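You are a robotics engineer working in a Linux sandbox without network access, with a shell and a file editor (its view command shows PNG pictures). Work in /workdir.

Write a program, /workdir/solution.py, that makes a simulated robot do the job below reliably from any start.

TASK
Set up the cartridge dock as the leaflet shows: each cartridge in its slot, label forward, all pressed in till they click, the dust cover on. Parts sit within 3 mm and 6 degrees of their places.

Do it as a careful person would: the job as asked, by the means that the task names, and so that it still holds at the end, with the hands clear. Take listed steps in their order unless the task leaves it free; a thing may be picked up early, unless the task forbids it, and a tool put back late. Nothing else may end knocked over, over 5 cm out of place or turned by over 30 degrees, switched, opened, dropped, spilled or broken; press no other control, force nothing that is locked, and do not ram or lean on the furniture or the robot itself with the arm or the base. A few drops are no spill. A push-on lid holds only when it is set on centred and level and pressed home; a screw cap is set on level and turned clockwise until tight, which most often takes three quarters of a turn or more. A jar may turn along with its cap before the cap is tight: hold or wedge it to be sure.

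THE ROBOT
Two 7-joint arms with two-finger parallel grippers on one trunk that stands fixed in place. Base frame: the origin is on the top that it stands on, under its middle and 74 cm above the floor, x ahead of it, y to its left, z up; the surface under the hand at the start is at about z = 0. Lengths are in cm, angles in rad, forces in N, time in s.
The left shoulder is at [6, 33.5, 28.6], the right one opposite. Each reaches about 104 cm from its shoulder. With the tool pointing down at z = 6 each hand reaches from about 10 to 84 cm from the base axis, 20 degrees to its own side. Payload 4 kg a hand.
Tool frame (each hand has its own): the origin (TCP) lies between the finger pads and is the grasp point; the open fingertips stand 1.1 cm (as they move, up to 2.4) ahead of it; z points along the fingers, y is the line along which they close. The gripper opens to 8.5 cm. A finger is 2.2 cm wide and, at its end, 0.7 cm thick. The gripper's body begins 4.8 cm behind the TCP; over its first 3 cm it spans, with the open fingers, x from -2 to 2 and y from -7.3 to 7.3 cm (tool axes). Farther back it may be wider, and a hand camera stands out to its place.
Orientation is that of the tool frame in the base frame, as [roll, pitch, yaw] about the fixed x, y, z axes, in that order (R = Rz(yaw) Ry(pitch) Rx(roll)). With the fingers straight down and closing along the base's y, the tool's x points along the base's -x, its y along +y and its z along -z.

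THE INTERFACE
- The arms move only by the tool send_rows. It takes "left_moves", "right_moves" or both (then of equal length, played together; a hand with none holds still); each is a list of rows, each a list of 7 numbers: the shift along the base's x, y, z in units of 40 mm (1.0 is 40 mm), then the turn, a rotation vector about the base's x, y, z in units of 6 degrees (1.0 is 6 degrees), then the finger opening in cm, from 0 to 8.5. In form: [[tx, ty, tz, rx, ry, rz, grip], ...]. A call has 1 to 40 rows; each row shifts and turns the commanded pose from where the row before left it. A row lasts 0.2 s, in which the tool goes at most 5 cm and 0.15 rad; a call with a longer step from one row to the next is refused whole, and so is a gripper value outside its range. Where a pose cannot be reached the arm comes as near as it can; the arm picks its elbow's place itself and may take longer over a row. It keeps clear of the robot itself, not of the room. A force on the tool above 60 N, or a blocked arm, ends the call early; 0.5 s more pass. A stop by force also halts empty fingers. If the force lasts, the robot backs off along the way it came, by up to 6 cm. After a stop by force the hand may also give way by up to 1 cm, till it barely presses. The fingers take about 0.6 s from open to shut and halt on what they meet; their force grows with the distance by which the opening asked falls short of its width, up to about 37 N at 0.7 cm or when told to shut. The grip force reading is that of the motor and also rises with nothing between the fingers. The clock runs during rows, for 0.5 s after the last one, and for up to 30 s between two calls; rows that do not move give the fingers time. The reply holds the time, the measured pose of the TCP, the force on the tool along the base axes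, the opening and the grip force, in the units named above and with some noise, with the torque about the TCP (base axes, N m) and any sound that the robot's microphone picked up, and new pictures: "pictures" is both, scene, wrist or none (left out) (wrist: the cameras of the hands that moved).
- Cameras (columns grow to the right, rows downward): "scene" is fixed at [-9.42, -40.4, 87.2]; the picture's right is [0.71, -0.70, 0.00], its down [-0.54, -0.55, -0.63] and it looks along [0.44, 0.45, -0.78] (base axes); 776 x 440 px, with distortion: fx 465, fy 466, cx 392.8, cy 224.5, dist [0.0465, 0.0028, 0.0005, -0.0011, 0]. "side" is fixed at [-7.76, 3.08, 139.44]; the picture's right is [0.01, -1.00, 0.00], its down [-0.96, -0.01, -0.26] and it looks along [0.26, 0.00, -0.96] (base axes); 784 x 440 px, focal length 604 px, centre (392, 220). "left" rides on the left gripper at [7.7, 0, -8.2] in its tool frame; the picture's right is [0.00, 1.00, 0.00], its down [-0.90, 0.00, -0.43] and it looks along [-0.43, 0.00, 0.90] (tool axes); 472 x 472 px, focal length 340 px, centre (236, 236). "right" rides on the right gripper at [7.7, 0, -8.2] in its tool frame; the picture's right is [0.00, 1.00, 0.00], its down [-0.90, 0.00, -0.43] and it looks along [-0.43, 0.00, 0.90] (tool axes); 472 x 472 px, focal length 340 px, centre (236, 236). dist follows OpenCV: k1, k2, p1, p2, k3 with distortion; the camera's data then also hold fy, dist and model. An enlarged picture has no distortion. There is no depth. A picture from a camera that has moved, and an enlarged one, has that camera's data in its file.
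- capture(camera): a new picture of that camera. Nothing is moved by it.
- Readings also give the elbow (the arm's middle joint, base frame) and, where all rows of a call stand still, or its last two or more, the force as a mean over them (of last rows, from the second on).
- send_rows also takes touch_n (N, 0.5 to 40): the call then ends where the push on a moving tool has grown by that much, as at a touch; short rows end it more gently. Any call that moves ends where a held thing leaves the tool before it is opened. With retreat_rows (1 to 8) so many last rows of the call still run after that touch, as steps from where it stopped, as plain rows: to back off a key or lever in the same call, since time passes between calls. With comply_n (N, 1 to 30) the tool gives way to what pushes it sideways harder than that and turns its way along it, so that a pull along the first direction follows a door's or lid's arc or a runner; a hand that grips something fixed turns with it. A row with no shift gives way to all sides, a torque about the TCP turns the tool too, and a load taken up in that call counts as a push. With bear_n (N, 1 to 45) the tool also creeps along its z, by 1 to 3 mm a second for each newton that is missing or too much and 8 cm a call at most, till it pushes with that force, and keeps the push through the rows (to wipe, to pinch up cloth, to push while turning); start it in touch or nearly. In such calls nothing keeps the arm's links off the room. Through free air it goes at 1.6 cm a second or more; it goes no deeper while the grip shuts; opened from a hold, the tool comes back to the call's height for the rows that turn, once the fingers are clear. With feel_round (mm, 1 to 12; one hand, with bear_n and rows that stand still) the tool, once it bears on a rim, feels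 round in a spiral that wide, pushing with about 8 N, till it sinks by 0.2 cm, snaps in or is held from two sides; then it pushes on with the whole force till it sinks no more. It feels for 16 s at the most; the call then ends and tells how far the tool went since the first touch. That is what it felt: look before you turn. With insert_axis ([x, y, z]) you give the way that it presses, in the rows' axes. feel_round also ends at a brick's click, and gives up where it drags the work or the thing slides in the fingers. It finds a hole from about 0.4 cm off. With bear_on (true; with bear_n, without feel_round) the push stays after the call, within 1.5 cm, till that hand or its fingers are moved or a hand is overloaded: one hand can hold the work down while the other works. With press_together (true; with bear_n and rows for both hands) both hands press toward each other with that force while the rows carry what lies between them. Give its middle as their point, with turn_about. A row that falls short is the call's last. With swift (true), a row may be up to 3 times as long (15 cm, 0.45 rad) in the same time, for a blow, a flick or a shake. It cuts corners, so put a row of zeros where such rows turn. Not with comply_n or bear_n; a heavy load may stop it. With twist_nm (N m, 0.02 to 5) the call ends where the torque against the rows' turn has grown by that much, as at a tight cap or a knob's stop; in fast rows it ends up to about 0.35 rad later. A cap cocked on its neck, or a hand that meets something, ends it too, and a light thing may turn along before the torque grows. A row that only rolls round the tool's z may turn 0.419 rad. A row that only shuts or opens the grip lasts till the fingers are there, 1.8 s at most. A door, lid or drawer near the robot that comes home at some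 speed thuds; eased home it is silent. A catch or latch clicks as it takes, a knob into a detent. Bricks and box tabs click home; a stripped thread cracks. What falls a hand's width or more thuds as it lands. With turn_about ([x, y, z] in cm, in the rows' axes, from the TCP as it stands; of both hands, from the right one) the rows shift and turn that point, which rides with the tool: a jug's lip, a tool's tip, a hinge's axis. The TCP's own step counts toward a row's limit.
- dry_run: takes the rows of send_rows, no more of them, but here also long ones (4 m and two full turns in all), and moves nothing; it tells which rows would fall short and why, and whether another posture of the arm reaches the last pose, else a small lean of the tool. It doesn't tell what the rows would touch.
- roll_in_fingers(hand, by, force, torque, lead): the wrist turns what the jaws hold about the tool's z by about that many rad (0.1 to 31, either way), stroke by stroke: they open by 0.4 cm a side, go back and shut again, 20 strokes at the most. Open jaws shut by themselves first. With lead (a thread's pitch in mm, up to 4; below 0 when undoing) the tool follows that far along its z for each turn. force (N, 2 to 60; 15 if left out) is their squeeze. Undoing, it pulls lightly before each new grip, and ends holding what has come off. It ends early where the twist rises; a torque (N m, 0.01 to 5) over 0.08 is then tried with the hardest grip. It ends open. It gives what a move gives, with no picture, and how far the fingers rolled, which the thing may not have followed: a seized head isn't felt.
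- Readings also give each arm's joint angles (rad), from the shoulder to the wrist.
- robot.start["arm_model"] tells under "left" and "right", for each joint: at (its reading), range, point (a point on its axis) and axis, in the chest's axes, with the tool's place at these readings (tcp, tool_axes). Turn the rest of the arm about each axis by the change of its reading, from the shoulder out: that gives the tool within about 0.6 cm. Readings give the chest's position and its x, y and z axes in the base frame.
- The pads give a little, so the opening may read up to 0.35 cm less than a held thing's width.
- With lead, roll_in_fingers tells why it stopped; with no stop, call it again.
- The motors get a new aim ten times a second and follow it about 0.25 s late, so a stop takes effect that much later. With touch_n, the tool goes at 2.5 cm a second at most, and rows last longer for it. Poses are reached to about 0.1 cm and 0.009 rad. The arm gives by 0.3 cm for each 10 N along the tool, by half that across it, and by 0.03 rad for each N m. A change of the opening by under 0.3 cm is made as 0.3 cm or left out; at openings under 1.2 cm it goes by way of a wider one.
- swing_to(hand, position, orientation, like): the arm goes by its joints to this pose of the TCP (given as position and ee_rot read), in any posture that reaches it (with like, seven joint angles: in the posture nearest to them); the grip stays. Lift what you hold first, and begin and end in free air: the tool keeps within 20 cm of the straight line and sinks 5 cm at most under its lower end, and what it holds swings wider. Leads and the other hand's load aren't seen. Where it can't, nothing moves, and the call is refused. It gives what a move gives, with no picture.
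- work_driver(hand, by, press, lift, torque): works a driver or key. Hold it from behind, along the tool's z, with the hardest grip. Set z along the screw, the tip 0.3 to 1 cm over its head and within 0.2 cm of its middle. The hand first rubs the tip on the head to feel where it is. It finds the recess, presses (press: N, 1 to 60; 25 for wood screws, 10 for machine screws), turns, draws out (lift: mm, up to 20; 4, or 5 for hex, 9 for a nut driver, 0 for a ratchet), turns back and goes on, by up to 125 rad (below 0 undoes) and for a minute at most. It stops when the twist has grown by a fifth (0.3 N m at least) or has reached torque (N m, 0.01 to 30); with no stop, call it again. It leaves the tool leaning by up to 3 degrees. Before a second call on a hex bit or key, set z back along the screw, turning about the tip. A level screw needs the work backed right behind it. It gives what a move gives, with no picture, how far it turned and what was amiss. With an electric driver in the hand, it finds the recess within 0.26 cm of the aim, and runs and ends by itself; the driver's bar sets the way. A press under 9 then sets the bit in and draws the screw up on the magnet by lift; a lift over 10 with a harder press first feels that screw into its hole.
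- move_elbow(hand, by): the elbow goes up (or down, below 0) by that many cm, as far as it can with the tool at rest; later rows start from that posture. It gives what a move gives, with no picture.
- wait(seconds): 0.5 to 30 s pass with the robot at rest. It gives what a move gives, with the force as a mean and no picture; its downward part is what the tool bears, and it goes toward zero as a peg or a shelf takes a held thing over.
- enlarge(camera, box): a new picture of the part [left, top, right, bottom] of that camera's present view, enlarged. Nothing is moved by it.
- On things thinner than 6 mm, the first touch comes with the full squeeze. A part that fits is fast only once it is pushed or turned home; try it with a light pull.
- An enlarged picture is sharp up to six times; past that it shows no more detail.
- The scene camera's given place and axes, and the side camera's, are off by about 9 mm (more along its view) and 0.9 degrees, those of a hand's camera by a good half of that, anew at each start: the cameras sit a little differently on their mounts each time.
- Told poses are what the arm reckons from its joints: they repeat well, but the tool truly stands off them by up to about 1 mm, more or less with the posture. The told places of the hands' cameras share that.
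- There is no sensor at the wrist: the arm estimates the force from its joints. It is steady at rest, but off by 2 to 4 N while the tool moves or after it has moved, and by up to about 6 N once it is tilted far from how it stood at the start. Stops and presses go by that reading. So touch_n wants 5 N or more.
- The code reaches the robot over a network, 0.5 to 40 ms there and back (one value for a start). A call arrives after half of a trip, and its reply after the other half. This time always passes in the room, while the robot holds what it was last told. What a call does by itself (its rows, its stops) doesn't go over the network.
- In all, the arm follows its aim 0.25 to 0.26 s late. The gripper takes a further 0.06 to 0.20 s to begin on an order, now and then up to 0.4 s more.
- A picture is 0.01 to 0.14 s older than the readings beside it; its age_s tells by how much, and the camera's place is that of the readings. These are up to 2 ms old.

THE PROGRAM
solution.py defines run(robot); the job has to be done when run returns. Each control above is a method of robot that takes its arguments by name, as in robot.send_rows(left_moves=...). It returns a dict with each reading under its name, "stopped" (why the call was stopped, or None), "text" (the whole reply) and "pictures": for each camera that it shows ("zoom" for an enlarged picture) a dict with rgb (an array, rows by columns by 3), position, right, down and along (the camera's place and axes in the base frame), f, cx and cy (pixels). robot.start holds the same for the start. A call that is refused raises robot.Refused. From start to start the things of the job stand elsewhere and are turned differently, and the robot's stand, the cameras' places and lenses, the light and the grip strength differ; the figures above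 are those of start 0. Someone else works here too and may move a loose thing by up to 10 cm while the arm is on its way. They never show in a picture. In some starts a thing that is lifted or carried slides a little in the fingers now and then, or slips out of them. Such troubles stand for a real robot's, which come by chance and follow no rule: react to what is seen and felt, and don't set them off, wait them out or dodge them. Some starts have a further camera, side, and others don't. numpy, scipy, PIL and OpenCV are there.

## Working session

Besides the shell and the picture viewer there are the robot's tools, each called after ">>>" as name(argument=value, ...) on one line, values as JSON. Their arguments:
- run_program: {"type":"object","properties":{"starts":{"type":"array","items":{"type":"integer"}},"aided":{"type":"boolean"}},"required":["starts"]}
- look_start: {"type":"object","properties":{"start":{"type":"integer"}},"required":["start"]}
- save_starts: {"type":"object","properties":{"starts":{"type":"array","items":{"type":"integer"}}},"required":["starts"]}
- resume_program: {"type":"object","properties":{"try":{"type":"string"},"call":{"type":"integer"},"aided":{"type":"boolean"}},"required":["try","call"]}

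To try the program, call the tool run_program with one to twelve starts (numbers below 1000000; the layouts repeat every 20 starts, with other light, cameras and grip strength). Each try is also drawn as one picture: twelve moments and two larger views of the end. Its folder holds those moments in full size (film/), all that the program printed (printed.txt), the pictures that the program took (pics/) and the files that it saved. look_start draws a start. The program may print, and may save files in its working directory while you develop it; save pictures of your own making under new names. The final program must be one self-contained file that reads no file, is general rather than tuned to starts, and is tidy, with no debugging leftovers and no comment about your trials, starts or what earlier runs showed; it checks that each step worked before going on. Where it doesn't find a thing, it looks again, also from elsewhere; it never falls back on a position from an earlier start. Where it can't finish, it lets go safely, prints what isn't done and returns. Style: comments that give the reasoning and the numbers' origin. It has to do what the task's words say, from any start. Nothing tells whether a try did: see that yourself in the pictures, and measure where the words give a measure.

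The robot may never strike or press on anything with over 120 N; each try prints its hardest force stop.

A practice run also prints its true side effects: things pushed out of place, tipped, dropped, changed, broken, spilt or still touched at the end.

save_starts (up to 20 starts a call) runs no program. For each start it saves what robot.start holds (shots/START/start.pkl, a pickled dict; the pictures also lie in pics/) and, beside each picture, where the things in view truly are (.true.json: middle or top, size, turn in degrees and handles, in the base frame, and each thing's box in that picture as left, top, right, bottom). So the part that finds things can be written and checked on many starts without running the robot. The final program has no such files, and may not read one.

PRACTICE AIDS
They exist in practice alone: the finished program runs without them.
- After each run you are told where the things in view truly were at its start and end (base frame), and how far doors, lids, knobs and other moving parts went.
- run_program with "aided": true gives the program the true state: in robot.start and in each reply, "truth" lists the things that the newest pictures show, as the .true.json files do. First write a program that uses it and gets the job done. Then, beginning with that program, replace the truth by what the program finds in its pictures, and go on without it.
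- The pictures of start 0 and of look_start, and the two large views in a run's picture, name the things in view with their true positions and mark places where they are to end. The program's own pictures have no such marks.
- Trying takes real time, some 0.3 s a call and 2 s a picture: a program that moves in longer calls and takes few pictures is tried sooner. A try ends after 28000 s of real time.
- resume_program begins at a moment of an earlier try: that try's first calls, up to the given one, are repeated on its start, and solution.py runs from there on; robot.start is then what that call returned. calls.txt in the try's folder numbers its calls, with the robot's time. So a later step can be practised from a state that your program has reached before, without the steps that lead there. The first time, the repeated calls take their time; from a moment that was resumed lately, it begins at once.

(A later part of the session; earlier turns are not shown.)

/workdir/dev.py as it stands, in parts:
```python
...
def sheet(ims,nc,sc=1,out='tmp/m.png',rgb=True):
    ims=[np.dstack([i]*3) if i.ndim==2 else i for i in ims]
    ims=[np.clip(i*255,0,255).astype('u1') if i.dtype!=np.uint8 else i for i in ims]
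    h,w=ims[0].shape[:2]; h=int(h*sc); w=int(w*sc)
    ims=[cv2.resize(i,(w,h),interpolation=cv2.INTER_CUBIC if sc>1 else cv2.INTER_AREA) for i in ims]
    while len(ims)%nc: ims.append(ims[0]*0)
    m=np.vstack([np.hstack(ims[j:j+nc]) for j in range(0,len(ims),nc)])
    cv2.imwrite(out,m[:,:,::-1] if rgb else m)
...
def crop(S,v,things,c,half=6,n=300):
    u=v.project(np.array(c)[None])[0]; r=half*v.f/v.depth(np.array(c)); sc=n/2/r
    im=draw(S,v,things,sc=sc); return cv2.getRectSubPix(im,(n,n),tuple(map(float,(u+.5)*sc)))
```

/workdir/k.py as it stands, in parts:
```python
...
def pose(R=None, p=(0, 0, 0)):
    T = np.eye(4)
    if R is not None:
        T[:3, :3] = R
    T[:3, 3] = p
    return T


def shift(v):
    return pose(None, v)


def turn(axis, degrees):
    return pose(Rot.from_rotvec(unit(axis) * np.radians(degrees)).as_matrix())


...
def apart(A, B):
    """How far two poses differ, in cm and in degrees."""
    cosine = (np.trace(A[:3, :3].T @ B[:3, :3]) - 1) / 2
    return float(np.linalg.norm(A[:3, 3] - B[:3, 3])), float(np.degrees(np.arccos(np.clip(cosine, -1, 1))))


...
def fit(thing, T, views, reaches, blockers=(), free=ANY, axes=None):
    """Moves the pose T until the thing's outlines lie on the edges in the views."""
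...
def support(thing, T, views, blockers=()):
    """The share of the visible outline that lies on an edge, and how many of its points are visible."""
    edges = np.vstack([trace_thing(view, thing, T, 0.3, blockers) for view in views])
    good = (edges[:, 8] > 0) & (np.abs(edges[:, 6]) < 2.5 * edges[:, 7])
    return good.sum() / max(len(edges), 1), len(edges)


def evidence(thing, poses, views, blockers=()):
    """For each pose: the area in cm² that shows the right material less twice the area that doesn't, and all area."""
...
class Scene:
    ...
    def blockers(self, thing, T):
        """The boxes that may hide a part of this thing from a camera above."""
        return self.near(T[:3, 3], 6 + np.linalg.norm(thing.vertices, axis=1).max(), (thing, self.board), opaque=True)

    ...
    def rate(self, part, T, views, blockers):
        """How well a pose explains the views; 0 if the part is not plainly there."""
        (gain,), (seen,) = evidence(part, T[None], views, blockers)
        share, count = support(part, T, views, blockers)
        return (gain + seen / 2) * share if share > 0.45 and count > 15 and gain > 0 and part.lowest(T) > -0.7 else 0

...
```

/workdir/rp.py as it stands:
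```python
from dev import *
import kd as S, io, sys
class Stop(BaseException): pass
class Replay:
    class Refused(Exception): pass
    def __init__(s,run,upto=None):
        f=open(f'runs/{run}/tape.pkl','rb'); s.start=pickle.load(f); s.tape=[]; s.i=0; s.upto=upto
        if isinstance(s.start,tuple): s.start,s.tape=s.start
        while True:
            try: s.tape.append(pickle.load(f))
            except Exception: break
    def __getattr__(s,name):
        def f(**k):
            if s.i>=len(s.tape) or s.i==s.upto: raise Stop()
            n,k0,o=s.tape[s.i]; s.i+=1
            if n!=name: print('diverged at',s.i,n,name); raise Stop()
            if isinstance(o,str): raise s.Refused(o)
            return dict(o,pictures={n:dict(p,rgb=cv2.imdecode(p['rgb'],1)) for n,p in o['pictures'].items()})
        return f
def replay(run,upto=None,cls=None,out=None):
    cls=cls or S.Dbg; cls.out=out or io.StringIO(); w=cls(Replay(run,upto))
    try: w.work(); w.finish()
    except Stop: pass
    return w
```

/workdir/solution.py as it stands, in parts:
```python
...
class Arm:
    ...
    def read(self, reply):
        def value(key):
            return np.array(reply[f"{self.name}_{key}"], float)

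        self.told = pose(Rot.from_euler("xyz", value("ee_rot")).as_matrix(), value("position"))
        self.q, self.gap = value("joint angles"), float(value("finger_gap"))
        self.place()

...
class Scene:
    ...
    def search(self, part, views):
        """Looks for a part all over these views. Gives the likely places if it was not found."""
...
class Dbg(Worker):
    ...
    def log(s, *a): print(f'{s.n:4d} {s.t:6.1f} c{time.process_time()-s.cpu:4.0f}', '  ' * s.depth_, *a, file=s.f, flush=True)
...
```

>>> run_program(starts=[915403,915410,915411,915412,915413,915414,915415,915416,915417,915418,915419])

```text
start 915403: the program ran to its end; ended at 1303 s after 778 calls; force stops 0; side effects: none; picture: runs/041_start915403/film.png
truly, at the start (base frame, cm): dust cover middle [47.2, 38.7, 4.0], turned 158.0 degrees; purple design cartridge middle [14.0, 19.3, 1.2], turned -45.0 degrees; yellow design cartridge middle [30.8, -20.8, 1.7], turned -142.0 degrees; green design cartridge middle [30.8, 34.5, 1.7], turned -51.0 degrees; red design cartridge middle [15.1, 0.4, 1.4], turned -100.0 degrees; blue design cartridge middle [26.9, 23.9, 1.7], turned -111.0 degrees; orange design cartridge middle [17.1, 11.7, 1.7], turned -13.0 degrees; link stick middle [22.0, 8.0, 3.2], turned -90.0 degrees; selector knob middle [20.6, -29.9, 0.9], turned 102.0 degrees; cartridge dock middle [36.0, 8.0, 3.2], turned -90.0 degrees; dock leaflet middle [59.9, 7.9, 13.3], turned -89.0 degrees; blue project board middle [32.5, 8.0, 1.0], turned -90.0 degrees
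truly, at the end (base frame, cm): dust cover middle [35.9, 10.5, 7.7], turned 90.0 degrees; purple design cartridge middle [38.3, 15.8, 5.7], turned -91.0 degrees; yellow design cartridge middle [38.3, 10.4, 5.7], turned -90.0 degrees; green design cartridge middle [38.3, 5.0, 5.7], turned -89.0 degrees; red design cartridge middle [33.7, 15.8, 5.7], turned -90.0 degrees; blue design cartridge middle [33.7, 10.4, 5.7], turned -90.0 degrees; orange design cartridge middle [33.7, 5.0, 5.7], turned -90.0 degrees; link stick middle [39.0, -1.4, 5.2], turned -90.0 degrees; selector knob middle [33.2, -1.4, 5.3], turned 106.0 degrees
undone [] setbacks [0, 0, 1, 2, 0, 0, 0, 0, 0] time 1303 cpu 116

start 915410: the program ran to its end; ended at 1073 s after 610 calls; force stops 0; side effects: none; picture: runs/041_start915410/film.png
truly, at the start (base frame, cm): dust cover middle [41.0, 30.5, 4.3], turned -90.0 degrees; purple design cartridge middle [14.0, -4.6, 1.2], turned 13.0 degrees; yellow design cartridge middle [30.6, -17.4, 1.7], turned 105.0 degrees; green design cartridge middle [29.3, 35.9, 1.7], turned -10.0 degrees; red design cartridge middle [15.6, -9.9, 1.5], turned -76.0 degrees; blue design cartridge middle [15.2, 33.7, 1.4], turned 28.0 degrees; orange design cartridge middle [22.6, 4.3, 1.7], turned 89.0 degrees; link stick middle [22.0, 8.0, 3.2], turned -90.0 degrees; selector knob middle [14.1, -28.6, 0.9], turned 159.0 degrees; dock leaflet middle [59.5, 8.0, 13.3], turned -90.0 degrees; cartridge dock middle [36.0, 8.0, 3.2], turned -90.0 degrees; blue project board middle [32.5, 8.0, 1.0], turned -90.0 degrees
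truly, at the end (base frame, cm): dust cover middle [36.0, 10.4, 7.7], turned -90.0 degrees; purple design cartridge middle [38.3, 15.8, 5.7], turned -90.0 degrees; yellow design cartridge middle [38.3, 10.5, 5.7], turned -90.0 degrees; green design cartridge middle [38.3, 5.0, 5.7], turned -90.0 degrees; red design cartridge middle [33.7, 15.9, 5.7], turned -90.0 degrees; blue design cartridge middle [33.7, 10.5, 5.7], turned -90.0 degrees; orange design cartridge middle [33.7, 5.0, 5.7], turned -90.0 degrees; link stick middle [38.9, -1.4, 5.2], turned -90.0 degrees; selector knob middle [33.1, -1.3, 5.3], turned -165.0 degrees
undone [] setbacks [0, 0, 1, 0, 0, 0, 0, 0, 0] time 1073 cpu 123

start 915411: the program ran to its end; ended at 943 s after 567 calls; force stops 0; side effects: none; picture: runs/041_start915411/film.png
truly, at the start (base frame, cm): dust cover middle [41.0, 30.5, 4.3], turned -90.0 degrees; purple design cartridge middle [17.9, 27.9, 1.7], turned -168.0 degrees; yellow design cartridge middle [28.1, -7.3, 1.7], turned -103.0 degrees; green design cartridge middle [31.4, 37.1, 1.7], turned 138.0 degrees; red design cartridge middle [15.5, -1.3, 1.5], turned -144.0 degrees; blue design cartridge middle [16.3, 5.8, 1.7], turned 86.0 degrees; orange design cartridge middle [20.3, -13.7, 1.7], turned -104.0 degrees; link stick middle [22.0, 8.0, 3.2], turned -90.0 degrees; selector knob middle [19.4, -20.7, 1.8], turned 25.0 degrees; dock leaflet middle [60.0, 20.5, 13.3], turned -90.0 degrees; cartridge dock middle [36.0, 8.0, 3.2], turned -90.0 degrees; blue project board middle [32.5, 8.0, 1.0], turned -90.0 degrees
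truly, at the end (base frame, cm): dust cover middle [35.9, 10.3, 7.7], turned -90.0 degrees; purple design cartridge middle [38.3, 15.8, 5.7], turned -90.0 degrees; yellow design cartridge middle [38.3, 10.4, 5.7], turned -90.0 degrees; green design cartridge middle [38.3, 5.0, 5.7], turned -90.0 degrees; red design cartridge middle [33.7, 15.8, 5.7], turned -90.0 degrees; blue design cartridge middle [33.7, 10.4, 5.7], turned -90.0 degrees; orange design cartridge middle [33.7, 5.0, 5.7], turned -90.0 degrees; link stick middle [39.0, -1.4, 5.2], turned -90.0 degrees; selector knob middle [33.2, -1.4, 5.3], turned 77.0 degrees
undone [] setbacks [0, 0, 0, 0, 0, 0, 0, 0, 0] time 942 cpu 74

start 915412: the program ran to its end; ended at 1192 s after 711 calls; force stops 0; side effects: none; picture: runs/041_start915412/film.png
truly, at the start (base frame, cm): dust cover middle [39.4, 31.9, 4.3], turned -88.0 degrees; purple design cartridge middle [23.0, 26.1, 1.7], turned 58.0 degrees; yellow design cartridge middle [30.9, -23.8, 1.7], turned -58.0 degrees; green design cartridge middle [30.0, 18.6, 1.7], turned 90.0 degrees; red design cartridge middle [26.7, -6.4, 1.7], turned -84.0 degrees; blue design cartridge middle [12.7, 23.9, 0.8], turned -87.0 degrees; orange design cartridge middle [15.4, -8.4, 1.4], turned 164.0 degrees; link stick middle [22.0, 3.0, 3.2], turned -90.0 degrees; selector knob middle [19.8, -24.6, 1.8], turned -132.0 degrees; cartridge dock middle [36.0, 3.0, 3.2], turned -90.0 degrees; dock leaflet middle [59.5, 3.0, 13.3], turned -90.0 degrees; blue project board middle [32.5, 3.0, 1.0], turned -90.0 degrees
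truly, at the end (base frame, cm): dust cover middle [36.1, 5.5, 7.7], turned -90.0 degrees; purple design cartridge middle [38.3, 10.8, 5.7], turned -90.0 degrees; yellow design cartridge middle [38.3, 5.4, 5.7], turned -90.0 degrees; green design cartridge middle [38.3, 0.0, 5.7], turned -90.0 degrees; red design cartridge middle [33.7, 10.8, 5.7], turned -90.0 degrees; blue design cartridge middle [33.7, 5.4, 5.7], turned -90.0 degrees; orange design cartridge middle [33.7, 0.0, 5.7], turned -90.0 degrees; link stick middle [39.0, -6.4, 5.2], turned -90.0 degrees; selector knob middle [33.2, -6.4, 5.3], turned -116.0 degrees
undone [] setbacks [0, 0, 1, 0, 0, 2, 0, 0, 0] time 1192 cpu 116

start 915413: the program ran to its end; ended at 1156 s after 676 calls; force stops 0; side effects: none; picture: runs/041_start915413/film.png
truly, at the start (base frame, cm): dust cover middle [41.0, 25.5, 4.3], turned -90.0 degrees; purple design cartridge middle [13.8, -1.9, 1.1], turned 101.0 degrees; yellow design cartridge middle [27.6, -6.4, 1.7], turned -5.0 degrees; green design cartridge middle [31.2, 28.8, 1.7], turned -177.0 degrees; red design cartridge middle [25.2, 28.5, 1.7], turned 166.0 degrees; blue design cartridge middle [19.4, 0.2, 1.7], turned 35.0 degrees; orange design cartridge middle [25.0, -25.2, 1.7], turned -114.0 degrees; link stick middle [22.0, 3.0, 3.2], turned -90.0 degrees; selector knob middle [22.9, -33.5, 0.9], turned 68.0 degrees; dock leaflet middle [60.1, 4.7, 13.3], turned -91.0 degrees; cartridge dock middle [36.0, 3.0, 3.2], turned -90.0 degrees; blue project board middle [32.5, 3.0, 1.0], turned -90.0 degrees
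truly, at the end (base frame, cm): dust cover middle [36.0, 5.3, 7.7], turned -90.0 degrees; purple design cartridge middle [38.3, 10.8, 5.7], turned -90.0 degrees; yellow design cartridge middle [38.3, 5.3, 5.7], turned -90.0 degrees; green design cartridge middle [38.3, 0.0, 5.7], turned -90.0 degrees; red design cartridge middle [33.7, 10.8, 5.7], turned -90.0 degrees; blue design cartridge middle [33.7, 5.4, 5.7], turned -90.0 degrees; orange design cartridge middle [33.7, 0.0, 5.7], turned -90.0 degrees; link stick middle [39.0, -6.4, 5.2], turned -90.0 degrees; selector knob middle [33.2, -6.4, 5.3], turned 86.0 degrees
undone [] setbacks [0, 0, 0, 1, 0, 0, 0, 0, 0] time 1156 cpu 116

start 915414: the program ran to its end; ended at 1017 s after 619 calls; force stops 0; side effects: none; picture: runs/041_start915414/film.png
truly, at the start (base frame, cm): dust cover middle [41.0, 30.5, 4.3], turned -90.0 degrees; purple design cartridge middle [16.8, 22.2, 1.7], turned -118.0 degrees; yellow design cartridge middle [34.5, -16.3, 1.7], turned -109.0 degrees; green design cartridge middle [28.3, 35.4, 1.7], turned 44.0 degrees; red design cartridge middle [21.8, 21.0, 3.7], turned 137.0 degrees; blue design cartridge middle [16.2, 10.1, 1.7], turned -122.0 degrees; orange design cartridge middle [24.0, -5.9, 3.7], turned -170.0 degrees; link stick middle [22.0, 8.0, 3.2], turned -90.0 degrees; selector knob middle [15.4, -29.4, 0.9], turned -111.0 degrees; dock leaflet middle [60.1, 5.3, 13.3], turned -90.0 degrees; cartridge dock middle [36.0, 8.0, 3.2], turned -90.0 degrees; blue project board middle [32.5, 8.0, 1.0], turned -90.0 degrees
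truly, at the end (base frame, cm): dust cover middle [36.0, 10.3, 7.7], turned -90.0 degrees; purple design cartridge middle [38.3, 15.8, 5.7], turned -90.0 degrees; yellow design cartridge middle [38.3, 10.4, 5.7], turned -90.0 degrees; green design cartridge middle [38.3, 5.0, 5.7], turned -90.0 degrees; red design cartridge middle [33.7, 15.8, 5.7], turned -90.0 degrees; blue design cartridge middle [33.7, 10.4, 5.7], turned -90.0 degrees; orange design cartridge middle [33.7, 5.0, 5.7], turned -90.0 degrees; link stick middle [39.0, -1.4, 5.2], turned -90.0 degrees; selector knob middle [33.2, -1.4, 5.3], turned -95.0 degrees
undone [] setbacks [0, 0, 0, 0, 0, 2, 0, 0, 0] time 1017 cpu 124

start 915415: the program ran to its end; ended at 1030 s after 617 calls; force stops 0; side effects: none; picture: runs/041_start915415/film.png
truly, at the start (base frame, cm): dust cover middle [41.0, 25.5, 4.3], turned -90.0 degrees; purple design cartridge middle [17.5, -11.8, 1.7], turned 153.0 degrees; yellow design cartridge middle [31.0, -13.7, 3.7], turned 169.0 degrees; green design cartridge middle [31.2, 27.5, 1.7], turned -122.0 degrees; red design cartridge middle [16.8, 15.1, 1.7], turned 179.0 degrees; blue design cartridge middle [19.9, 25.7, 1.7], turned -46.0 degrees; orange design cartridge middle [25.4, -31.0, 1.4], turned -162.0 degrees; link stick middle [22.0, 3.0, 3.2], turned -90.0 degrees; selector knob middle [23.0, -24.5, 1.8], turned -90.0 degrees; dock leaflet middle [59.5, 3.0, 13.3], turned -90.0 degrees; cartridge dock middle [36.0, 3.0, 3.2], turned -90.0 degrees; blue project board middle [32.5, 3.0, 1.0], turned -90.0 degrees
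truly, at the end (base frame, cm): dust cover middle [36.0, 5.3, 7.7], turned -90.0 degrees; purple design cartridge middle [38.3, 10.8, 5.7], turned -90.0 degrees; yellow design cartridge middle [38.3, 5.4, 5.7], turned -90.0 degrees; green design cartridge middle [38.3, 0.0, 5.7], turned -90.0 degrees; red design cartridge middle [33.7, 10.8, 5.7], turned -90.0 degrees; blue design cartridge middle [33.7, 5.4, 5.7], turned -90.0 degrees; orange design cartridge middle [33.7, 0.0, 5.7], turned -90.0 degrees; link stick middle [39.0, -6.4, 5.2], turned -90.0 degrees; selector knob middle [33.2, -6.4, 5.3], turned -77.0 degrees
undone [] setbacks [0, 1, 0, 0, 0, 0, 0, 0, 0] time 1030 cpu 83

start 915416: the program ran to its end; ended at 1217 s after 657 calls; force stops 0; side effects: none; picture: runs/041_start915416/film.png
truly, at the start (base frame, cm): dust cover middle [41.4, 23.3, 4.3], turned -93.0 degrees; purple design cartridge middle [14.0, 16.5, 1.3], turned 149.0 degrees; yellow design cartridge middle [34.3, -31.3, 1.7], turned -126.0 degrees; green design cartridge middle [30.5, 28.1, 1.7], turned 105.0 degrees; red design cartridge middle [18.3, 13.3, 1.7], turned 3.0 degrees; blue design cartridge middle [15.3, 22.0, 1.5], turned -140.0 degrees; orange design cartridge middle [14.5, -21.7, 1.3], turned -65.0 degrees; link stick middle [22.0, -2.0, 3.2], turned -90.0 degrees; selector knob middle [21.6, -31.9, 1.8], turned -176.0 degrees; dock leaflet middle [59.5, -2.0, 13.3], turned -90.0 degrees; cartridge dock middle [36.0, -2.0, 3.2], turned -90.0 degrees; blue project board middle [32.5, -2.0, 1.0], turned -90.0 degrees
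truly, at the end (base frame, cm): dust cover middle [35.9, 0.5, 7.7], turned -90.0 degrees; purple design cartridge middle [38.3, 5.8, 5.7], turned -90.0 degrees; yellow design cartridge middle [38.3, 0.4, 5.7], turned -90.0 degrees; green design cartridge middle [38.3, -5.0, 5.7], turned -90.0 degrees; red design cartridge middle [33.7, 5.8, 5.7], turned -90.0 degrees; blue design cartridge middle [33.7, 0.4, 5.7], turned -91.0 degrees; orange design cartridge middle [33.7, -5.0, 5.7], turned -90.0 degrees; link stick middle [39.0, -11.4, 5.2], turned -90.0 degrees; selector knob middle [33.2, -11.4, 5.3], turned -179.0 degrees
undone [] setbacks [0, 0, 0, 0, 0, 0, 0, 0, 0] time 1217 cpu 121

start 915417: the program ran to its end; ended at 1265 s after 716 calls; force stops 0; side effects: none; picture: runs/041_start915417/film.png
truly, at the start (base frame, cm): dust cover middle [39.9, 32.2, 4.3], turned 86.0 degrees; purple design cartridge middle [25.6, 4.2, 1.7], turned 108.0 degrees; yellow design cartridge middle [30.3, -19.2, 1.7], turned -70.0 degrees; green design cartridge middle [27.7, 24.2, 1.7], turned -121.0 degrees; red design cartridge middle [17.4, 20.8, 1.7], turned -35.0 degrees; blue design cartridge middle [25.5, 36.7, 1.7], turned 37.0 degrees; orange design cartridge middle [25.3, -5.2, 1.7], turned 168.0 degrees; link stick middle [22.0, 8.0, 3.2], turned -90.0 degrees; selector knob middle [15.5, -24.1, 1.4], turned 112.0 degrees; dock leaflet middle [59.5, 8.0, 13.3], turned -90.0 degrees; cartridge dock middle [36.0, 8.0, 3.2], turned -90.0 degrees; blue project board middle [32.5, 8.0, 1.0], turned -90.0 degrees
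truly, at the end (base frame, cm): dust cover middle [35.9, 10.5, 7.7], turned 90.0 degrees; purple design cartridge middle [38.3, 15.8, 5.7], turned -90.0 degrees; yellow design cartridge middle [38.3, 10.4, 5.7], turned -90.0 degrees; green design cartridge middle [38.3, 5.0, 5.7], turned -90.0 degrees; red design cartridge middle [33.7, 15.8, 5.7], turned -90.0 degrees; blue design cartridge middle [33.7, 10.4, 5.7], turned -90.0 degrees; orange design cartridge middle [33.7, 5.0, 5.7], turned -90.0 degrees; link stick middle [39.0, -1.4, 5.2], turned -90.0 degrees; selector knob middle [33.2, -1.4, 5.3], turned 175.0 degrees
undone [] setbacks [1, 1, 0, 1, 0, 0, 0, 0, 0] time 1265 cpu 134

start 915418: the program ran to its end; ended at 936 s after 566 calls; force stops 0; side effects: none; picture: runs/041_start915418/film.png
truly, at the start (base frame, cm): dust cover middle [41.0, 30.5, 4.3], turned -90.0 degrees; purple design cartridge middle [14.4, -7.2, 1.2], turned -72.0 degrees; yellow design cartridge middle [35.8, -18.6, 1.7], turned -93.0 degrees; green design cartridge middle [26.9, 32.5, 1.7], turned 23.0 degrees; red design cartridge middle [19.3, 3.5, 1.7], turned -81.0 degrees; blue design cartridge middle [19.3, 33.3, 1.7], turned 77.0 degrees; orange design cartridge middle [24.8, -5.9, 1.7], turned -99.0 degrees; link stick middle [22.0, 8.0, 3.2], turned -90.0 degrees; selector knob middle [17.1, -23.0, 1.8], turned 89.0 degrees; dock leaflet middle [59.7, 10.4, 13.3], turned -90.0 degrees; cartridge dock middle [36.0, 8.0, 3.2], turned -90.0 degrees; blue project board middle [32.5, 8.0, 1.0], turned -90.0 degrees
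truly, at the end (base frame, cm): dust cover middle [36.0, 10.4, 7.7], turned -90.0 degrees; purple design cartridge middle [38.3, 15.8, 5.7], turned -90.0 degrees; yellow design cartridge middle [38.3, 10.4, 5.7], turned -90.0 degrees; green design cartridge middle [38.3, 5.0, 5.7], turned -90.0 degrees; red design cartridge middle [33.7, 15.8, 5.7], turned -90.0 degrees; blue design cartridge middle [33.7, 10.4, 5.7], turned -90.0 degrees; orange design cartridge middle [33.6, 5.0, 5.7], turned -90.0 degrees; link stick middle [38.9, -1.4, 5.2], turned -91.0 degrees; selector knob middle [33.1, -1.4, 5.3], turned 125.0 degrees
undone [] setbacks [0, 0, 0, 0, 0, 0, 0, 0, 0] time 936 cpu 75

start 915419: the program ran to its end; ended at 1015 s after 594 calls; force stops 0; side effects: none; picture: runs/041_start915419/film.png
truly, at the start (base frame, cm): dust cover middle [46.4, 39.2, 4.1], turned -93.0 degrees; purple design cartridge middle [17.5, -16.0, 1.7], turned -119.0 degrees; yellow design cartridge middle [33.1, -20.8, 1.7], turned -124.0 degrees; green design cartridge middle [30.8, 34.8, 1.7], turned -6.0 degrees; red design cartridge middle [18.0, 21.5, 1.7], turned 129.0 degrees; blue design cartridge middle [14.9, 27.4, 1.3], turned -178.0 degrees; orange design cartridge middle [19.9, 14.6, 3.7], turned -58.0 degrees; link stick middle [22.0, 8.0, 3.2], turned -90.0 degrees; selector knob middle [15.5, -25.1, 1.4], turned 34.0 degrees; dock leaflet middle [59.5, 8.0, 13.3], turned -90.0 degrees; cartridge dock middle [36.0, 8.0, 3.2], turned -90.0 degrees; blue project board middle [32.5, 8.0, 1.0], turned -90.0 degrees
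truly, at the end (base frame, cm): dust cover middle [36.1, 10.3, 7.7], turned -90.0 degrees; purple design cartridge middle [38.3, 15.8, 5.7], turned -90.0 degrees; yellow design cartridge middle [38.3, 10.4, 5.7], turned -90.0 degrees; green design cartridge middle [38.3, 5.0, 5.7], turned -90.0 degrees; red design cartridge middle [33.7, 15.8, 5.7], turned -90.0 degrees; blue design cartridge middle [33.7, 10.4, 5.7], turned -90.0 degrees; orange design cartridge middle [33.7, 5.0, 5.7], turned -90.0 degrees; link stick middle [39.0, -1.4, 5.2], turned -89.0 degrees; selector knob middle [33.2, -1.4, 5.3], turned 91.0 degrees
undone [] setbacks [0, 0, 0, 0, 0, 0, 0, 0, 0] time 1015 cpu 96
```

```bash
cd /workdir && cp final_040.py solution.py && for d in runs/041_*; do echo "== $d"; grep -h "Setback:" $d/log.txt | cut -c1-140; done; echo; grep -n -B14 -A3 "Setback:" runs/041_start915403/log.txt | cut -c1-190
```

```text
== runs/041_start915403
Setback: the right hand met something 2.0 cm before its goal.
Setback: the right hand met something 2.0 cm before its goal.
Setback: the fingers closed to 2.4 cm instead of 1.6 cm.
Setback: the dust cover is not in its place.
== runs/041_start915410
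Setback: the green cartridge is not where it was.
== runs/041_start915411
== runs/041_start915412
Setback: the green cartridge slipped out of the left hand.
Setback: the orange cartridge slipped out of the left hand.
Setback: the orange cartridge slipped out of the left hand.
== runs/041_start915413
Setback: the red cartridge slipped out of the left hand.
== runs/041_start915414
Setback: the orange cartridge slipped out of the left hand.
Setback: the orange cartridge slipped out of the right hand.
== runs/041_start915415
Setback: the yellow cartridge slipped out of the right hand.
== runs/041_start915416
== runs/041_start915417
Setback: the purple cartridge slipped out of the right hand.
Setback: the yellow cartridge slipped out of the right hand.
Setback: the red cartridge slipped out of the right hand.
== runs/041_start915418
== runs/041_start915419

39- 179  328.3 c  43  dock at [36.0, 8.0, 4.3]
40- 179  328.3 c  43  locate green cartridge
41- 190  345.3 c  46  locate -> at [30.6, 34.5, 1.7]
42- 190  345.3 c  47  take left green cartridge w4.2 play1.2 tilt15 area0.44
43- 194  354.4 c  48    confirm -> at [30.6, 34.5, 1.7]
44- 197  357.9 c  48    confirm -> at [30.6, 34.5, 1.7]
45- 200  362.1 c  48     gap 4.22 force [ 0.5 -0.4  0.8]
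46- 202  364.9 c  48  hand_over left
47- 208  372.9 c  48    take right green cartridge w1.6 play1.2 tilt58 area1.00
48- 213  384.9 c  49      measure_grip -> slid [0. 0.] same at [37.8, -15.5, 15.5] => at [37.8, -15.5, 15.5]
49- 216  388.5 c  49      measure_grip -> slid [ 2.19 38.67]  at [37.8, -15.5, 15.5] => at [38.0, -15.4, 17.4]
50- 218  392.8 c  49      !! touch [2.0, -0.0, -1.0] 2.77 
51- 218  392.8 c  49      SETBACK in take the right hand met something 2.0 cm before its goal at [37.9, -15.1, 17.2]
52- 218  392.8 c  49    SETBACK in hand_over the right hand met something 2.0 cm before its goal at [37.9, -15.1, 17.2]
53:Setback: the right hand met something 2.0 cm before its goal.
54- 218  392.8 c  49  recover
55- 220  396.4 c  49  set_down left
56- 230  412.7 c  49    !! touch [2.0, -0.0, 4.0] 4.22 proud -0.57
--
75- 323  561.0 c  63  dock at [35.9, 8.0, 4.3]
76- 323  561.0 c  63  locate red cartridge
77- 333  573.8 c  66  locate -> at [15.0, 0.4, 1.4]
78- 333  573.8 c  67  take left red cartridge w4.2 play1.2 tilt33 area0.69
79- 337  582.1 c  68    confirm -> at [15.0, 0.4, 1.4]
80- 340  585.5 c  68    confirm -> at [15.0, 0.4, 1.4]
81- 343  589.6 c  68     gap 4.22 force [ 0.9 -0.1  1. ]
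82- 345  592.5 c  68  hand_over left
83- 349  599.1 c  68    take right red cartridge w1.6 play1.2 tilt71 area1.00
84- 353  605.4 c  68      measure_grip -> slid [0.15 2.8 ]  at [37.9, -15.4, 15.6] => at [38.0, -15.3, 15.5]
85- 356  609.0 c  68      measure_grip -> slid [1.69 4.16]  at [38.0, -15.3, 15.5] => at [36.9, -16.3, 14.5]
86- 358  611.8 c  68      !! touch [3.0, -3.0, -1.0] 2.77 
87- 358  611.8 c  68      SETBACK in take the right hand met something 2.0 cm before its goal at [36.9, -16.1, 14.3]
88- 358  611.8 c  68    SETBACK in hand_over the right hand met something 2.0 cm before its goal at [36.9, -16.1, 14.3]
89:Setback: the right hand met something 2.0 cm before its goal.
90- 358  611.8 c  68  recover
91- 360  614.7 c  69  hand_over left
92- 363  620.7 c  69    take right red cartridge w1.6 play1.2 tilt70 area1.00
93- 366  625.2 c  69      measure_grip -> slid [1.69 7.46]  at [37.9, -15.4, 15.7] => at [38.8, -14.8, 17.1]
94- 369  628.8 c  69      measure_grip -> slid [ 0.94 25.27]  at [38.8, -14.8, 17.1] => at [39.7, -14.4, 17.7]
95- 373  635.2 c  69      SETBACK in take the fingers closed to 2.4 cm instead of 1.6 cm at [39.7, -14.4, 17.7]
96- 373  635.2 c  69    SETBACK in hand_over the fingers closed to 2.4 cm instead of 1.6 cm at [39.7, -14.4, 17.7]
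97:Setback: the fingers closed to 2.4 cm instead of 1.6 cm.
98- 373  635.2 c  69  recover
99- 375  638.6 c  69  set_down left
100- 384  656.0 c  70    !! touch [1.0, -1.0, 1.0] 4.22 proud -3.19
--
185- 680 1143.1 c 110  locate -> at [47.1, 38.7, 4.0]
186- 680 1143.1 c 110  take left dust cover w1.4 play1.2 tilt5 area0.65
187- 684 1151.7 c 111    confirm -> at [47.1, 38.7, 4.0]
188- 687 1155.2 c 111    confirm -> at [47.1, 38.7, 4.0]
189- 690 1159.1 c 111     gap 1.41 force [ 0.5 -1.8 -1.2]
190- 692 1162.0 c 111  insert left
191- 702 1177.5 c 112      measure_grip -> slid [0.12 0.02]  at [35.9, 10.4, 15.7] => at [35.9, 10.3, 15.6]
192- 710 1191.9 c 112    press left
193- 711 1193.8 c 112      !! touch [2.0, -3.0, -1.0] 1.41 proud 0.25
194- 712 1195.6 c 112      !! touch [2.0, -2.0, -0.0] 1.41 proud 0.25
195- 714 1198.4 c 112      let_go off dock [0.27 0.39]
196- 714 1198.4 c 112  dock at [35.9, 8.0, 4.3]
197- 714 1198.4 c 112  check_dock
198- 724 1210.5 c 113    SETBACK in check_dock the dust cover is not in its place 
199:Setback: the dust cover is not in its place.
200- 724 1210.5 c 113  recover
201- 725 1212.2 c 113  locate dust cover
202- 734 1222.4 c 114  locate -> at [35.8, 10.3, 8.0]
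```

```bash
cd /workdir && ls -d runs/*/tape.pkl | cut -d/ -f2 | cut -c1-3 | uniq -c | tr '\n' ' '; echo; cat > hs.py <<'EOF'
import glob,re,sys
rows=[]
for f in sorted(glob.glob('runs/0[34]*/log.txt')):
    L=open(f).read().splitlines()
    for i,l in enumerate(L):
        if ' hand_over ' in l and 'SETBACK' not in l:
            seg=[]
            for m in L[i+1:i+9]:
                seg.append(m)
                if ' gap ' in m or 'SETBACK' in m: break
            ms=[(int(m.split()[0]),*map(float,re.search(r'slid \[\s*([\d.]+)\s+([\d.]+)',m).groups()),'same' in m) for m in seg if 'measure_grip ->' in m]
            if ms: rows.append((f.split('/')[1],seg[0].split('take')[-1][:30],ms,'FAIL '+seg[-1].split('take')[-1][:45] if 'SETBACK' in seg[-1] else ''))
print(len(rows),'handovers;',sum(bool(r[3]) for r in rows),'failed')
for r in rows:
    if r[3] or any(m[1]>0.7 or m[2]>15 for m in r[2]): print(r[0],r[1],[(m[0],m[1],round(m[2]),'same' if m[3] else '') for m in r[2]],r[3])
print('same:',sum(m[3] for r in rows for m in r[2]),'of',sum(len(r[2]) for r in rows))
EOF
python hs.py; sed -n '/^def evidence/,/^class /p' solution.py | head -150; grep -n "def rate" -A26 solution.py
```

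```text
      2 012       2 013       3 014       8 015      10 016      10 017      10 019      10 020       4 021       6 022      10 023       6 024       6 027       8 028      11 041 
70 handovers; 3 failed
041_start915403  right green cartridge w1.6 pl [(213, 0.0, 0, 'same'), (216, 2.19, 39, '')] FAIL  the right hand met something 2.0 cm before i
041_start915403  right red cartridge w1.6 play [(353, 0.15, 3, ''), (356, 1.69, 4, '')] FAIL  the right hand met something 2.0 cm before i
041_start915403  right red cartridge w1.6 play [(366, 1.69, 7, ''), (369, 0.94, 25, '')] FAIL  the fingers closed to 2.4 cm instead of 1.6 
same: 11 of 140
def evidence(thing, poses, views, blockers=()):
    """For each pose: the area in cm² that shows the right material less twice the area that doesn't, and all area."""
    gain, seen = np.zeros(len(poses)), np.zeros(len(poses))
    R, origins = poses[:, :3, :3], poses[:, None, :3, 3]
    for solid in [*thing.solids, *thing.marks]:
        if solid.tone in ("glass", None):
            continue
        points = solid.spots @ R.transpose(0, 2, 1) + origins
        others = [other.box for other in thing.solids if other is not solid and other.tone not in ("hole", "glass")]
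        for view in views:
            eye = (view.eye - origins) @ R
            area = np.maximum((solid.normals * unit(eye - solid.spots)).sum(axis=-1), 0) * view.sees(points)
            if area.any():
                area *= ~hidden(eye, solid.spots, others) & ~hidden(view.eye, points, blockers)
                area *= view.f / 10 / np.maximum(view.depth(origins), 20)       # near views count for more
                gain += (area * (3 * view.sample(view.tone(solid.tone), view.project(points)) - 2)).sum(axis=1)
                seen += area.sum(axis=1)
    return gain, seen


class Calibration:
1320:    def rate(self, part, T, views, blockers):
1321-        """How well a pose explains the views; 0 if the part is not plainly there."""
1322-        (gain,), (seen,) = evidence(part, T[None], views, blockers)
1323-        share, count = support(part, T, views, blockers)
1324-        return (gain + seen / 2) * share if share > 0.45 and count > 15 and gain > 0 and part.lowest(T) > -0.7 else 0
1325-
1326-    def examine(self, part, centre, views):
1327-        """The best pose for a part near this centre, and its rating."""
1328-        blockers = self.blockers(part, shift(centre))
1329-        nearest = sorted(views, key=lambda view: view.depth(centre))[:4]
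1330-        # A rough match of the colours comes first: the attitudes in turn with the place.
1331-        for step in (0.7, 0.35):
1332-            poses = (shift(centre) @ ATTITUDES[:, None] @ part.twins).reshape(-1, 4, 4)
1333-            gain = evidence(part, poses, nearest)[0] + 3 * poses[:, 2, 2] - 99 * (part.lowest(poses) < -1.5)
1334-            poses = poses[np.argsort(-gain)]
1335-            level = np.abs(poses[:, 2, :3]).max(axis=1) > 0.99
1336-            poses = np.vstack([unlike(part, poses[level], 3), unlike(part, poses[~level], 3)])
1337-            poses = np.array([shift(d) for d in itertools.product((-step, 0, step), repeat=3)]) @ poses[:, None]
1338-            gain = evidence(part, poses.reshape(-1, 4, 4), nearest)[0].reshape(len(poses), -1)
1339-            poses = poses[np.arange(len(poses)), gain.argmax(axis=1)]
1340-            centre = poses[gain.max(axis=1).argmax(), :3, 3]
1341-        poses = [fit(part, T, views, (0.8,), blockers, free=(0, 1, 2)) for T in poses]
1342-        if part.pose is not None and np.linalg.norm(part.pose[:3, 3] - centre) < 2:
1343-            poses.append(part.pose)
1344-        best, rating = None, 0
1345-        for T in poses:
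1346-            T = self.turn_right(part, fit(part, T, views, (0.8, 0.6, 0.5, 0.4), blockers), views, blockers)
```

```bash
cd /workdir && cat > hv.py <<'EOF'
from rp import *
import sys
ims=[]
class W(S.Dbg):
    def measure_grip(s,arm,view,edge_on=False):
        part=arm.held; before=part.pose.copy()
        if edge_on:
            axes=arm.tool[:3,:3]; bl=s.scene.blockers(part,part.pose)
            slides=np.array([arm.tool@S.shift((x,0,z))@S.turn(S.Y,a) for x in np.arange(-1.2,1.3,.3) for z in np.arange(-1.2,2.2,.3) for a in range(-40,41,8)])@np.linalg.inv(arm.grip)
            g=part.pose,slides[S.evidence(part,slides,[view],bl)[0].argmax()]
            P=[S.fit(part,T,[view],(.5,.3,.2,.15),bl,(0,2,4),axes) for T in g]
            print(s.n,part.name,[ (np.round(S.apart(T,before),1).tolist(),np.round(S.evidence(part,T[None],[view],bl),1).ravel().tolist(),np.round(S.support(part,T,[view],bl),2).tolist(),round(float(s.scene.rate(part,T,[view],bl)),1)) for T in [before]+P])
        r=super().measure_grip(arm,view,edge_on)
        if edge_on:
            ims.extend([crop(S,view,[(part,T)],before[:3,3],5,220) for T in (before,P[0],P[1])])
        return r
replay(sys.argv[1],int(sys.argv[2]),W)
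sheet(ims,6)
EOF
export OMP_NUM_THREADS=1 OPENBLAS_NUM_THREADS=1; time python hv.py 041_start915403 520
```

```text
86 purple cartridge [([0.0, 0.0], [8.2, 13.4], [0.41, 61.0], 0.0), ([1.1, 2.5], [6.9, 12.6], [0.94, 34.0], 12.4), ([1.2, 2.1], [10.0, 14.5], [0.6, 60.0], 10.4)]
89 purple cartridge [([0.0, 0.0], [10.8, 15.6], [0.65, 74.0], 12.1), ([1.0, 1.4], [8.6, 14.6], [0.95, 41.0], 15.1), ([1.4, 5.8], [16.0, 20.1], [0.57, 72.0], 14.8)]
146 yellow cartridge [([0.0, 0.0], [3.0, 5.9], [0.4, 43.0], 0.0), ([0.2, 0.4], [3.9, 6.3], [0.73, 44.0], 5.2), ([0.2, 0.4], [3.9, 6.3], [0.73, 44.0], 5.2)]
149 yellow cartridge [([0.0, 0.0], [3.1, 6.2], [0.79, 57.0], 4.9), ([0.1, 0.1], [2.9, 6.0], [0.86, 56.0], 5.1), ([0.1, 0.1], [2.9, 6.0], [0.86, 56.0], 5.1)]
213 green cartridge [([0.0, 0.0], [4.1, 4.7], [0.34, 35.0], 0.0), ([0.2, 1.2], [3.2, 4.3], [0.34, 35.0], 0.0), ([0.2, 3.8], [3.0, 5.3], [0.3, 37.0], 0.0)]
216 green cartridge [([0.0, 0.0], [2.8, 5.7], [0.37, 54.0], 0.0), ([0.1, 2.2], [2.7, 5.8], [0.42, 55.0], 0.0), ([2.6, 38.7], [2.4, 8.3], [0.51, 41.0], 3.3)]
Setback: the right hand met something 2.0 cm before its goal.
295 green cartridge [([0.0, 0.0], [5.9, 6.3], [0.75, 40.0], 6.8), ([0.3, 2.1], [6.3, 6.8], [0.64, 42.0], 6.2), ([0.3, 2.0], [6.2, 6.7], [0.69, 42.0], 6.6)]
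298 green cartridge [([0.0, 0.0], [5.7, 6.1], [0.69, 55.0], 6.1), ([0.0, 1.6], [5.8, 6.1], [0.84, 56.0], 7.4), ([0.0, 1.6], [5.8, 6.1], [0.84, 56.0], 7.4)]
353 red cartridge [([0.0, 0.0], [2.4, 2.4], [0.47, 19.0], 1.7), ([0.4, 2.8], [2.0, 2.1], [0.59, 17.0], 1.8), ([1.6, 43.4], [1.2, 10.5], [0.19, 64.0], 0.0)]
356 red cartridge [([0.0, 0.0], [0.5, 0.6], [0.0, 1.0], 0.0), ([0.3, 1.6], [-0.2, 0.4], [1.0, 1.0], 0.0), ([1.8, 4.2], [3.0, 3.2], [0.52, 23.0], 2.4)]
Setback: the right hand met something 2.0 cm before its goal.
366 red cartridge [([0.0, 0.0], [-8.0, 4.7], [0.0, 0.0], 0.0), ([0.0, 0.0], [-8.0, 4.7], [0.0, 0.0], 0.0), ([1.7, 7.5], [4.1, 4.6], [0.46, 26.0], 3.0)]
369 red cartridge [([0.0, 0.0], [3.7, 4.3], [0.34, 38.0], 0.0), ([0.7, 3.0], [2.7, 3.4], [0.45, 31.0], 2.0), ([1.5, 25.3], [3.9, 6.4], [0.45, 42.0], 3.2)]
Setback: the fingers closed to 2.4 cm instead of 1.6 cm.
418 red cartridge [([0.0, 0.0], [4.6, 5.3], [0.52, 42.0], 3.8), ([0.4, 4.1], [4.4, 5.2], [0.51, 45.0], 3.6), ([0.4, 4.6], [4.0, 5.2], [0.5, 44.0], 3.3)]
421 red cartridge [([0.0, 0.0], [3.5, 4.9], [0.6, 55.0], 3.6), ([0.4, 2.3], [4.0, 5.5], [0.82, 51.0], 5.5), ([0.4, 2.1], [4.1, 5.3], [0.82, 51.0], 5.5)]
487 blue cartridge [([0.0, 0.0], [4.9, 4.9], [0.73, 30.0], 5.3), ([0.1, 1.8], [4.9, 4.9], [0.52, 29.0], 3.8), ([1.4, 4.7], [4.0, 5.5], [0.31, 26.0], 0.0)]
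490 blue cartridge [([0.0, 0.0], [4.2, 4.2], [0.85, 46.0], 5.4), ([0.1, 0.1], [4.0, 4.0], [0.91, 35.0], 5.5), ([0.1, 0.6], [4.0, 4.0], [0.86, 37.0], 5.2)]
real	1m8.167s
user	1m7.584s
sys	0m0.715s
```

View /workdir/tmp/m.png

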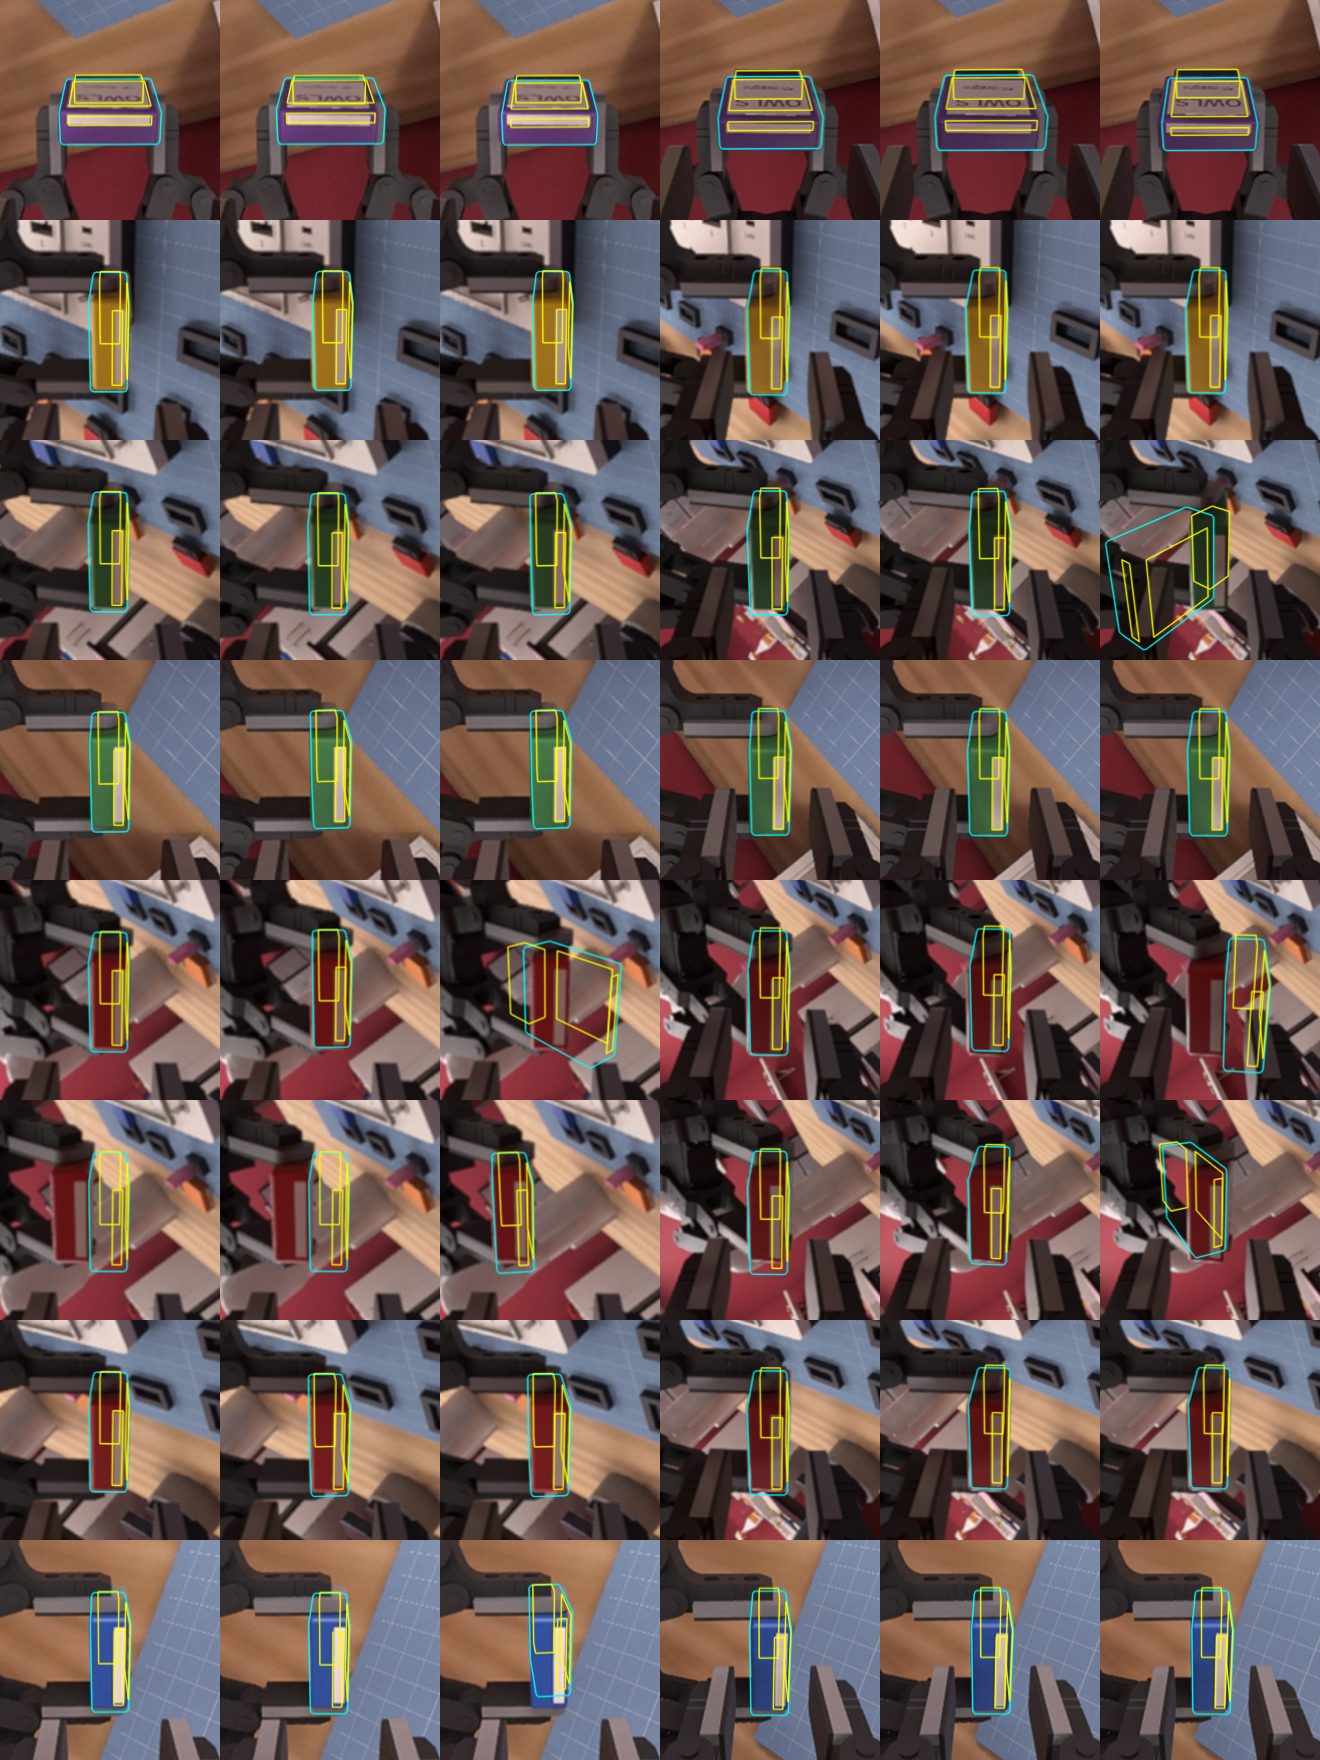

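```bash
cd /workdir && cat > hs2.py <<'EOF'
import glob,re
n=0
for f in sorted(glob.glob('runs/0[234]*/log.txt')):
    L=open(f).read().splitlines(); ctx=''
    for i,l in enumerate(L):
        if re.search(r' (hand_over|insert) ',l) and 'SETBACK' not in l: ctx=l.split()[-2]
        if 'measure_grip ->' in l:
            n+=1
            d,a=map(float,re.search(r'slid \[\s*([\d.]+)\s+([\d.]+)',l).groups())
            if d>0.6 or a>10: print(f.split('/')[1],l.split()[0],ctx,d,a,l.split(']',1)[1][:130])
print(n)
EOF
python hs2.py | tail -50
```

```text
020_start72 560 insert 1.07 0.43   true [36.1, 5.4, 14.5] t0 err [-0.08, 0.08, 1.2] t0.2 y-0.1 =>  [-0.08, 0.05, 0.13] t0.3 y-0.1
020_start75 193 hand_over 0.41 24.65   true [37.7, -15.6, 15.3] t55 err [0.03, 0.1, 0.13] t-2.9 y3.6 =>  [0.33, 0.41, 0.69] t17.3 y-23.2
020_start75 196 hand_over 0.4 23.3   true [37.7, -15.6, 15.3] t55 err [0.33, 0.41, 0.69] t17.3 y-23.2 =>  [0.03, 0.31, 0.12] t-1.8 y2.5
023_start44 85 hand_over 0.78 13.34   true [38.0, -19.8, 14.7] t31 err [0.01, -0.58, 0.72] t13.8 y1.0 =>  [-0.03, 0.11, 0.09] t0.4 y1.0
023_start85 230 hand_over 0.66 2.68   true [37.6, -15.9, 15.1] t49 err [0.29, 0.52, 0.34] t3.3 y0.4 =>  [-0.1, -0.03, 0.17] t1.3 y0.4
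024_start109 79 insert 1.36 52.04   true [33.1, -1.4, 13.3] t1 err [0.0, 0.03, 0.01] t-1.0 y0.0 =>  [0.17, 0.17, -1.34] t51.1 y0.0
041_start915403 216 hand_over 2.19 38.67   at [37.8, -15.5, 15.5] => at [38.0, -15.4, 17.4]
041_start915403 356 hand_over 1.69 4.16   at [38.0, -15.3, 15.5] => at [36.9, -16.3, 14.5]
041_start915403 366 hand_over 1.69 7.46   at [37.9, -15.4, 15.7] => at [38.8, -14.8, 17.1]
041_start915403 369 hand_over 0.94 25.27   at [38.8, -14.8, 17.1] => at [39.7, -14.4, 17.7]
041_start915415 469 insert 0.64 3.01   at [33.6, 0.0, 13.8] => at [33.6, 0.2, 13.1]
862
```

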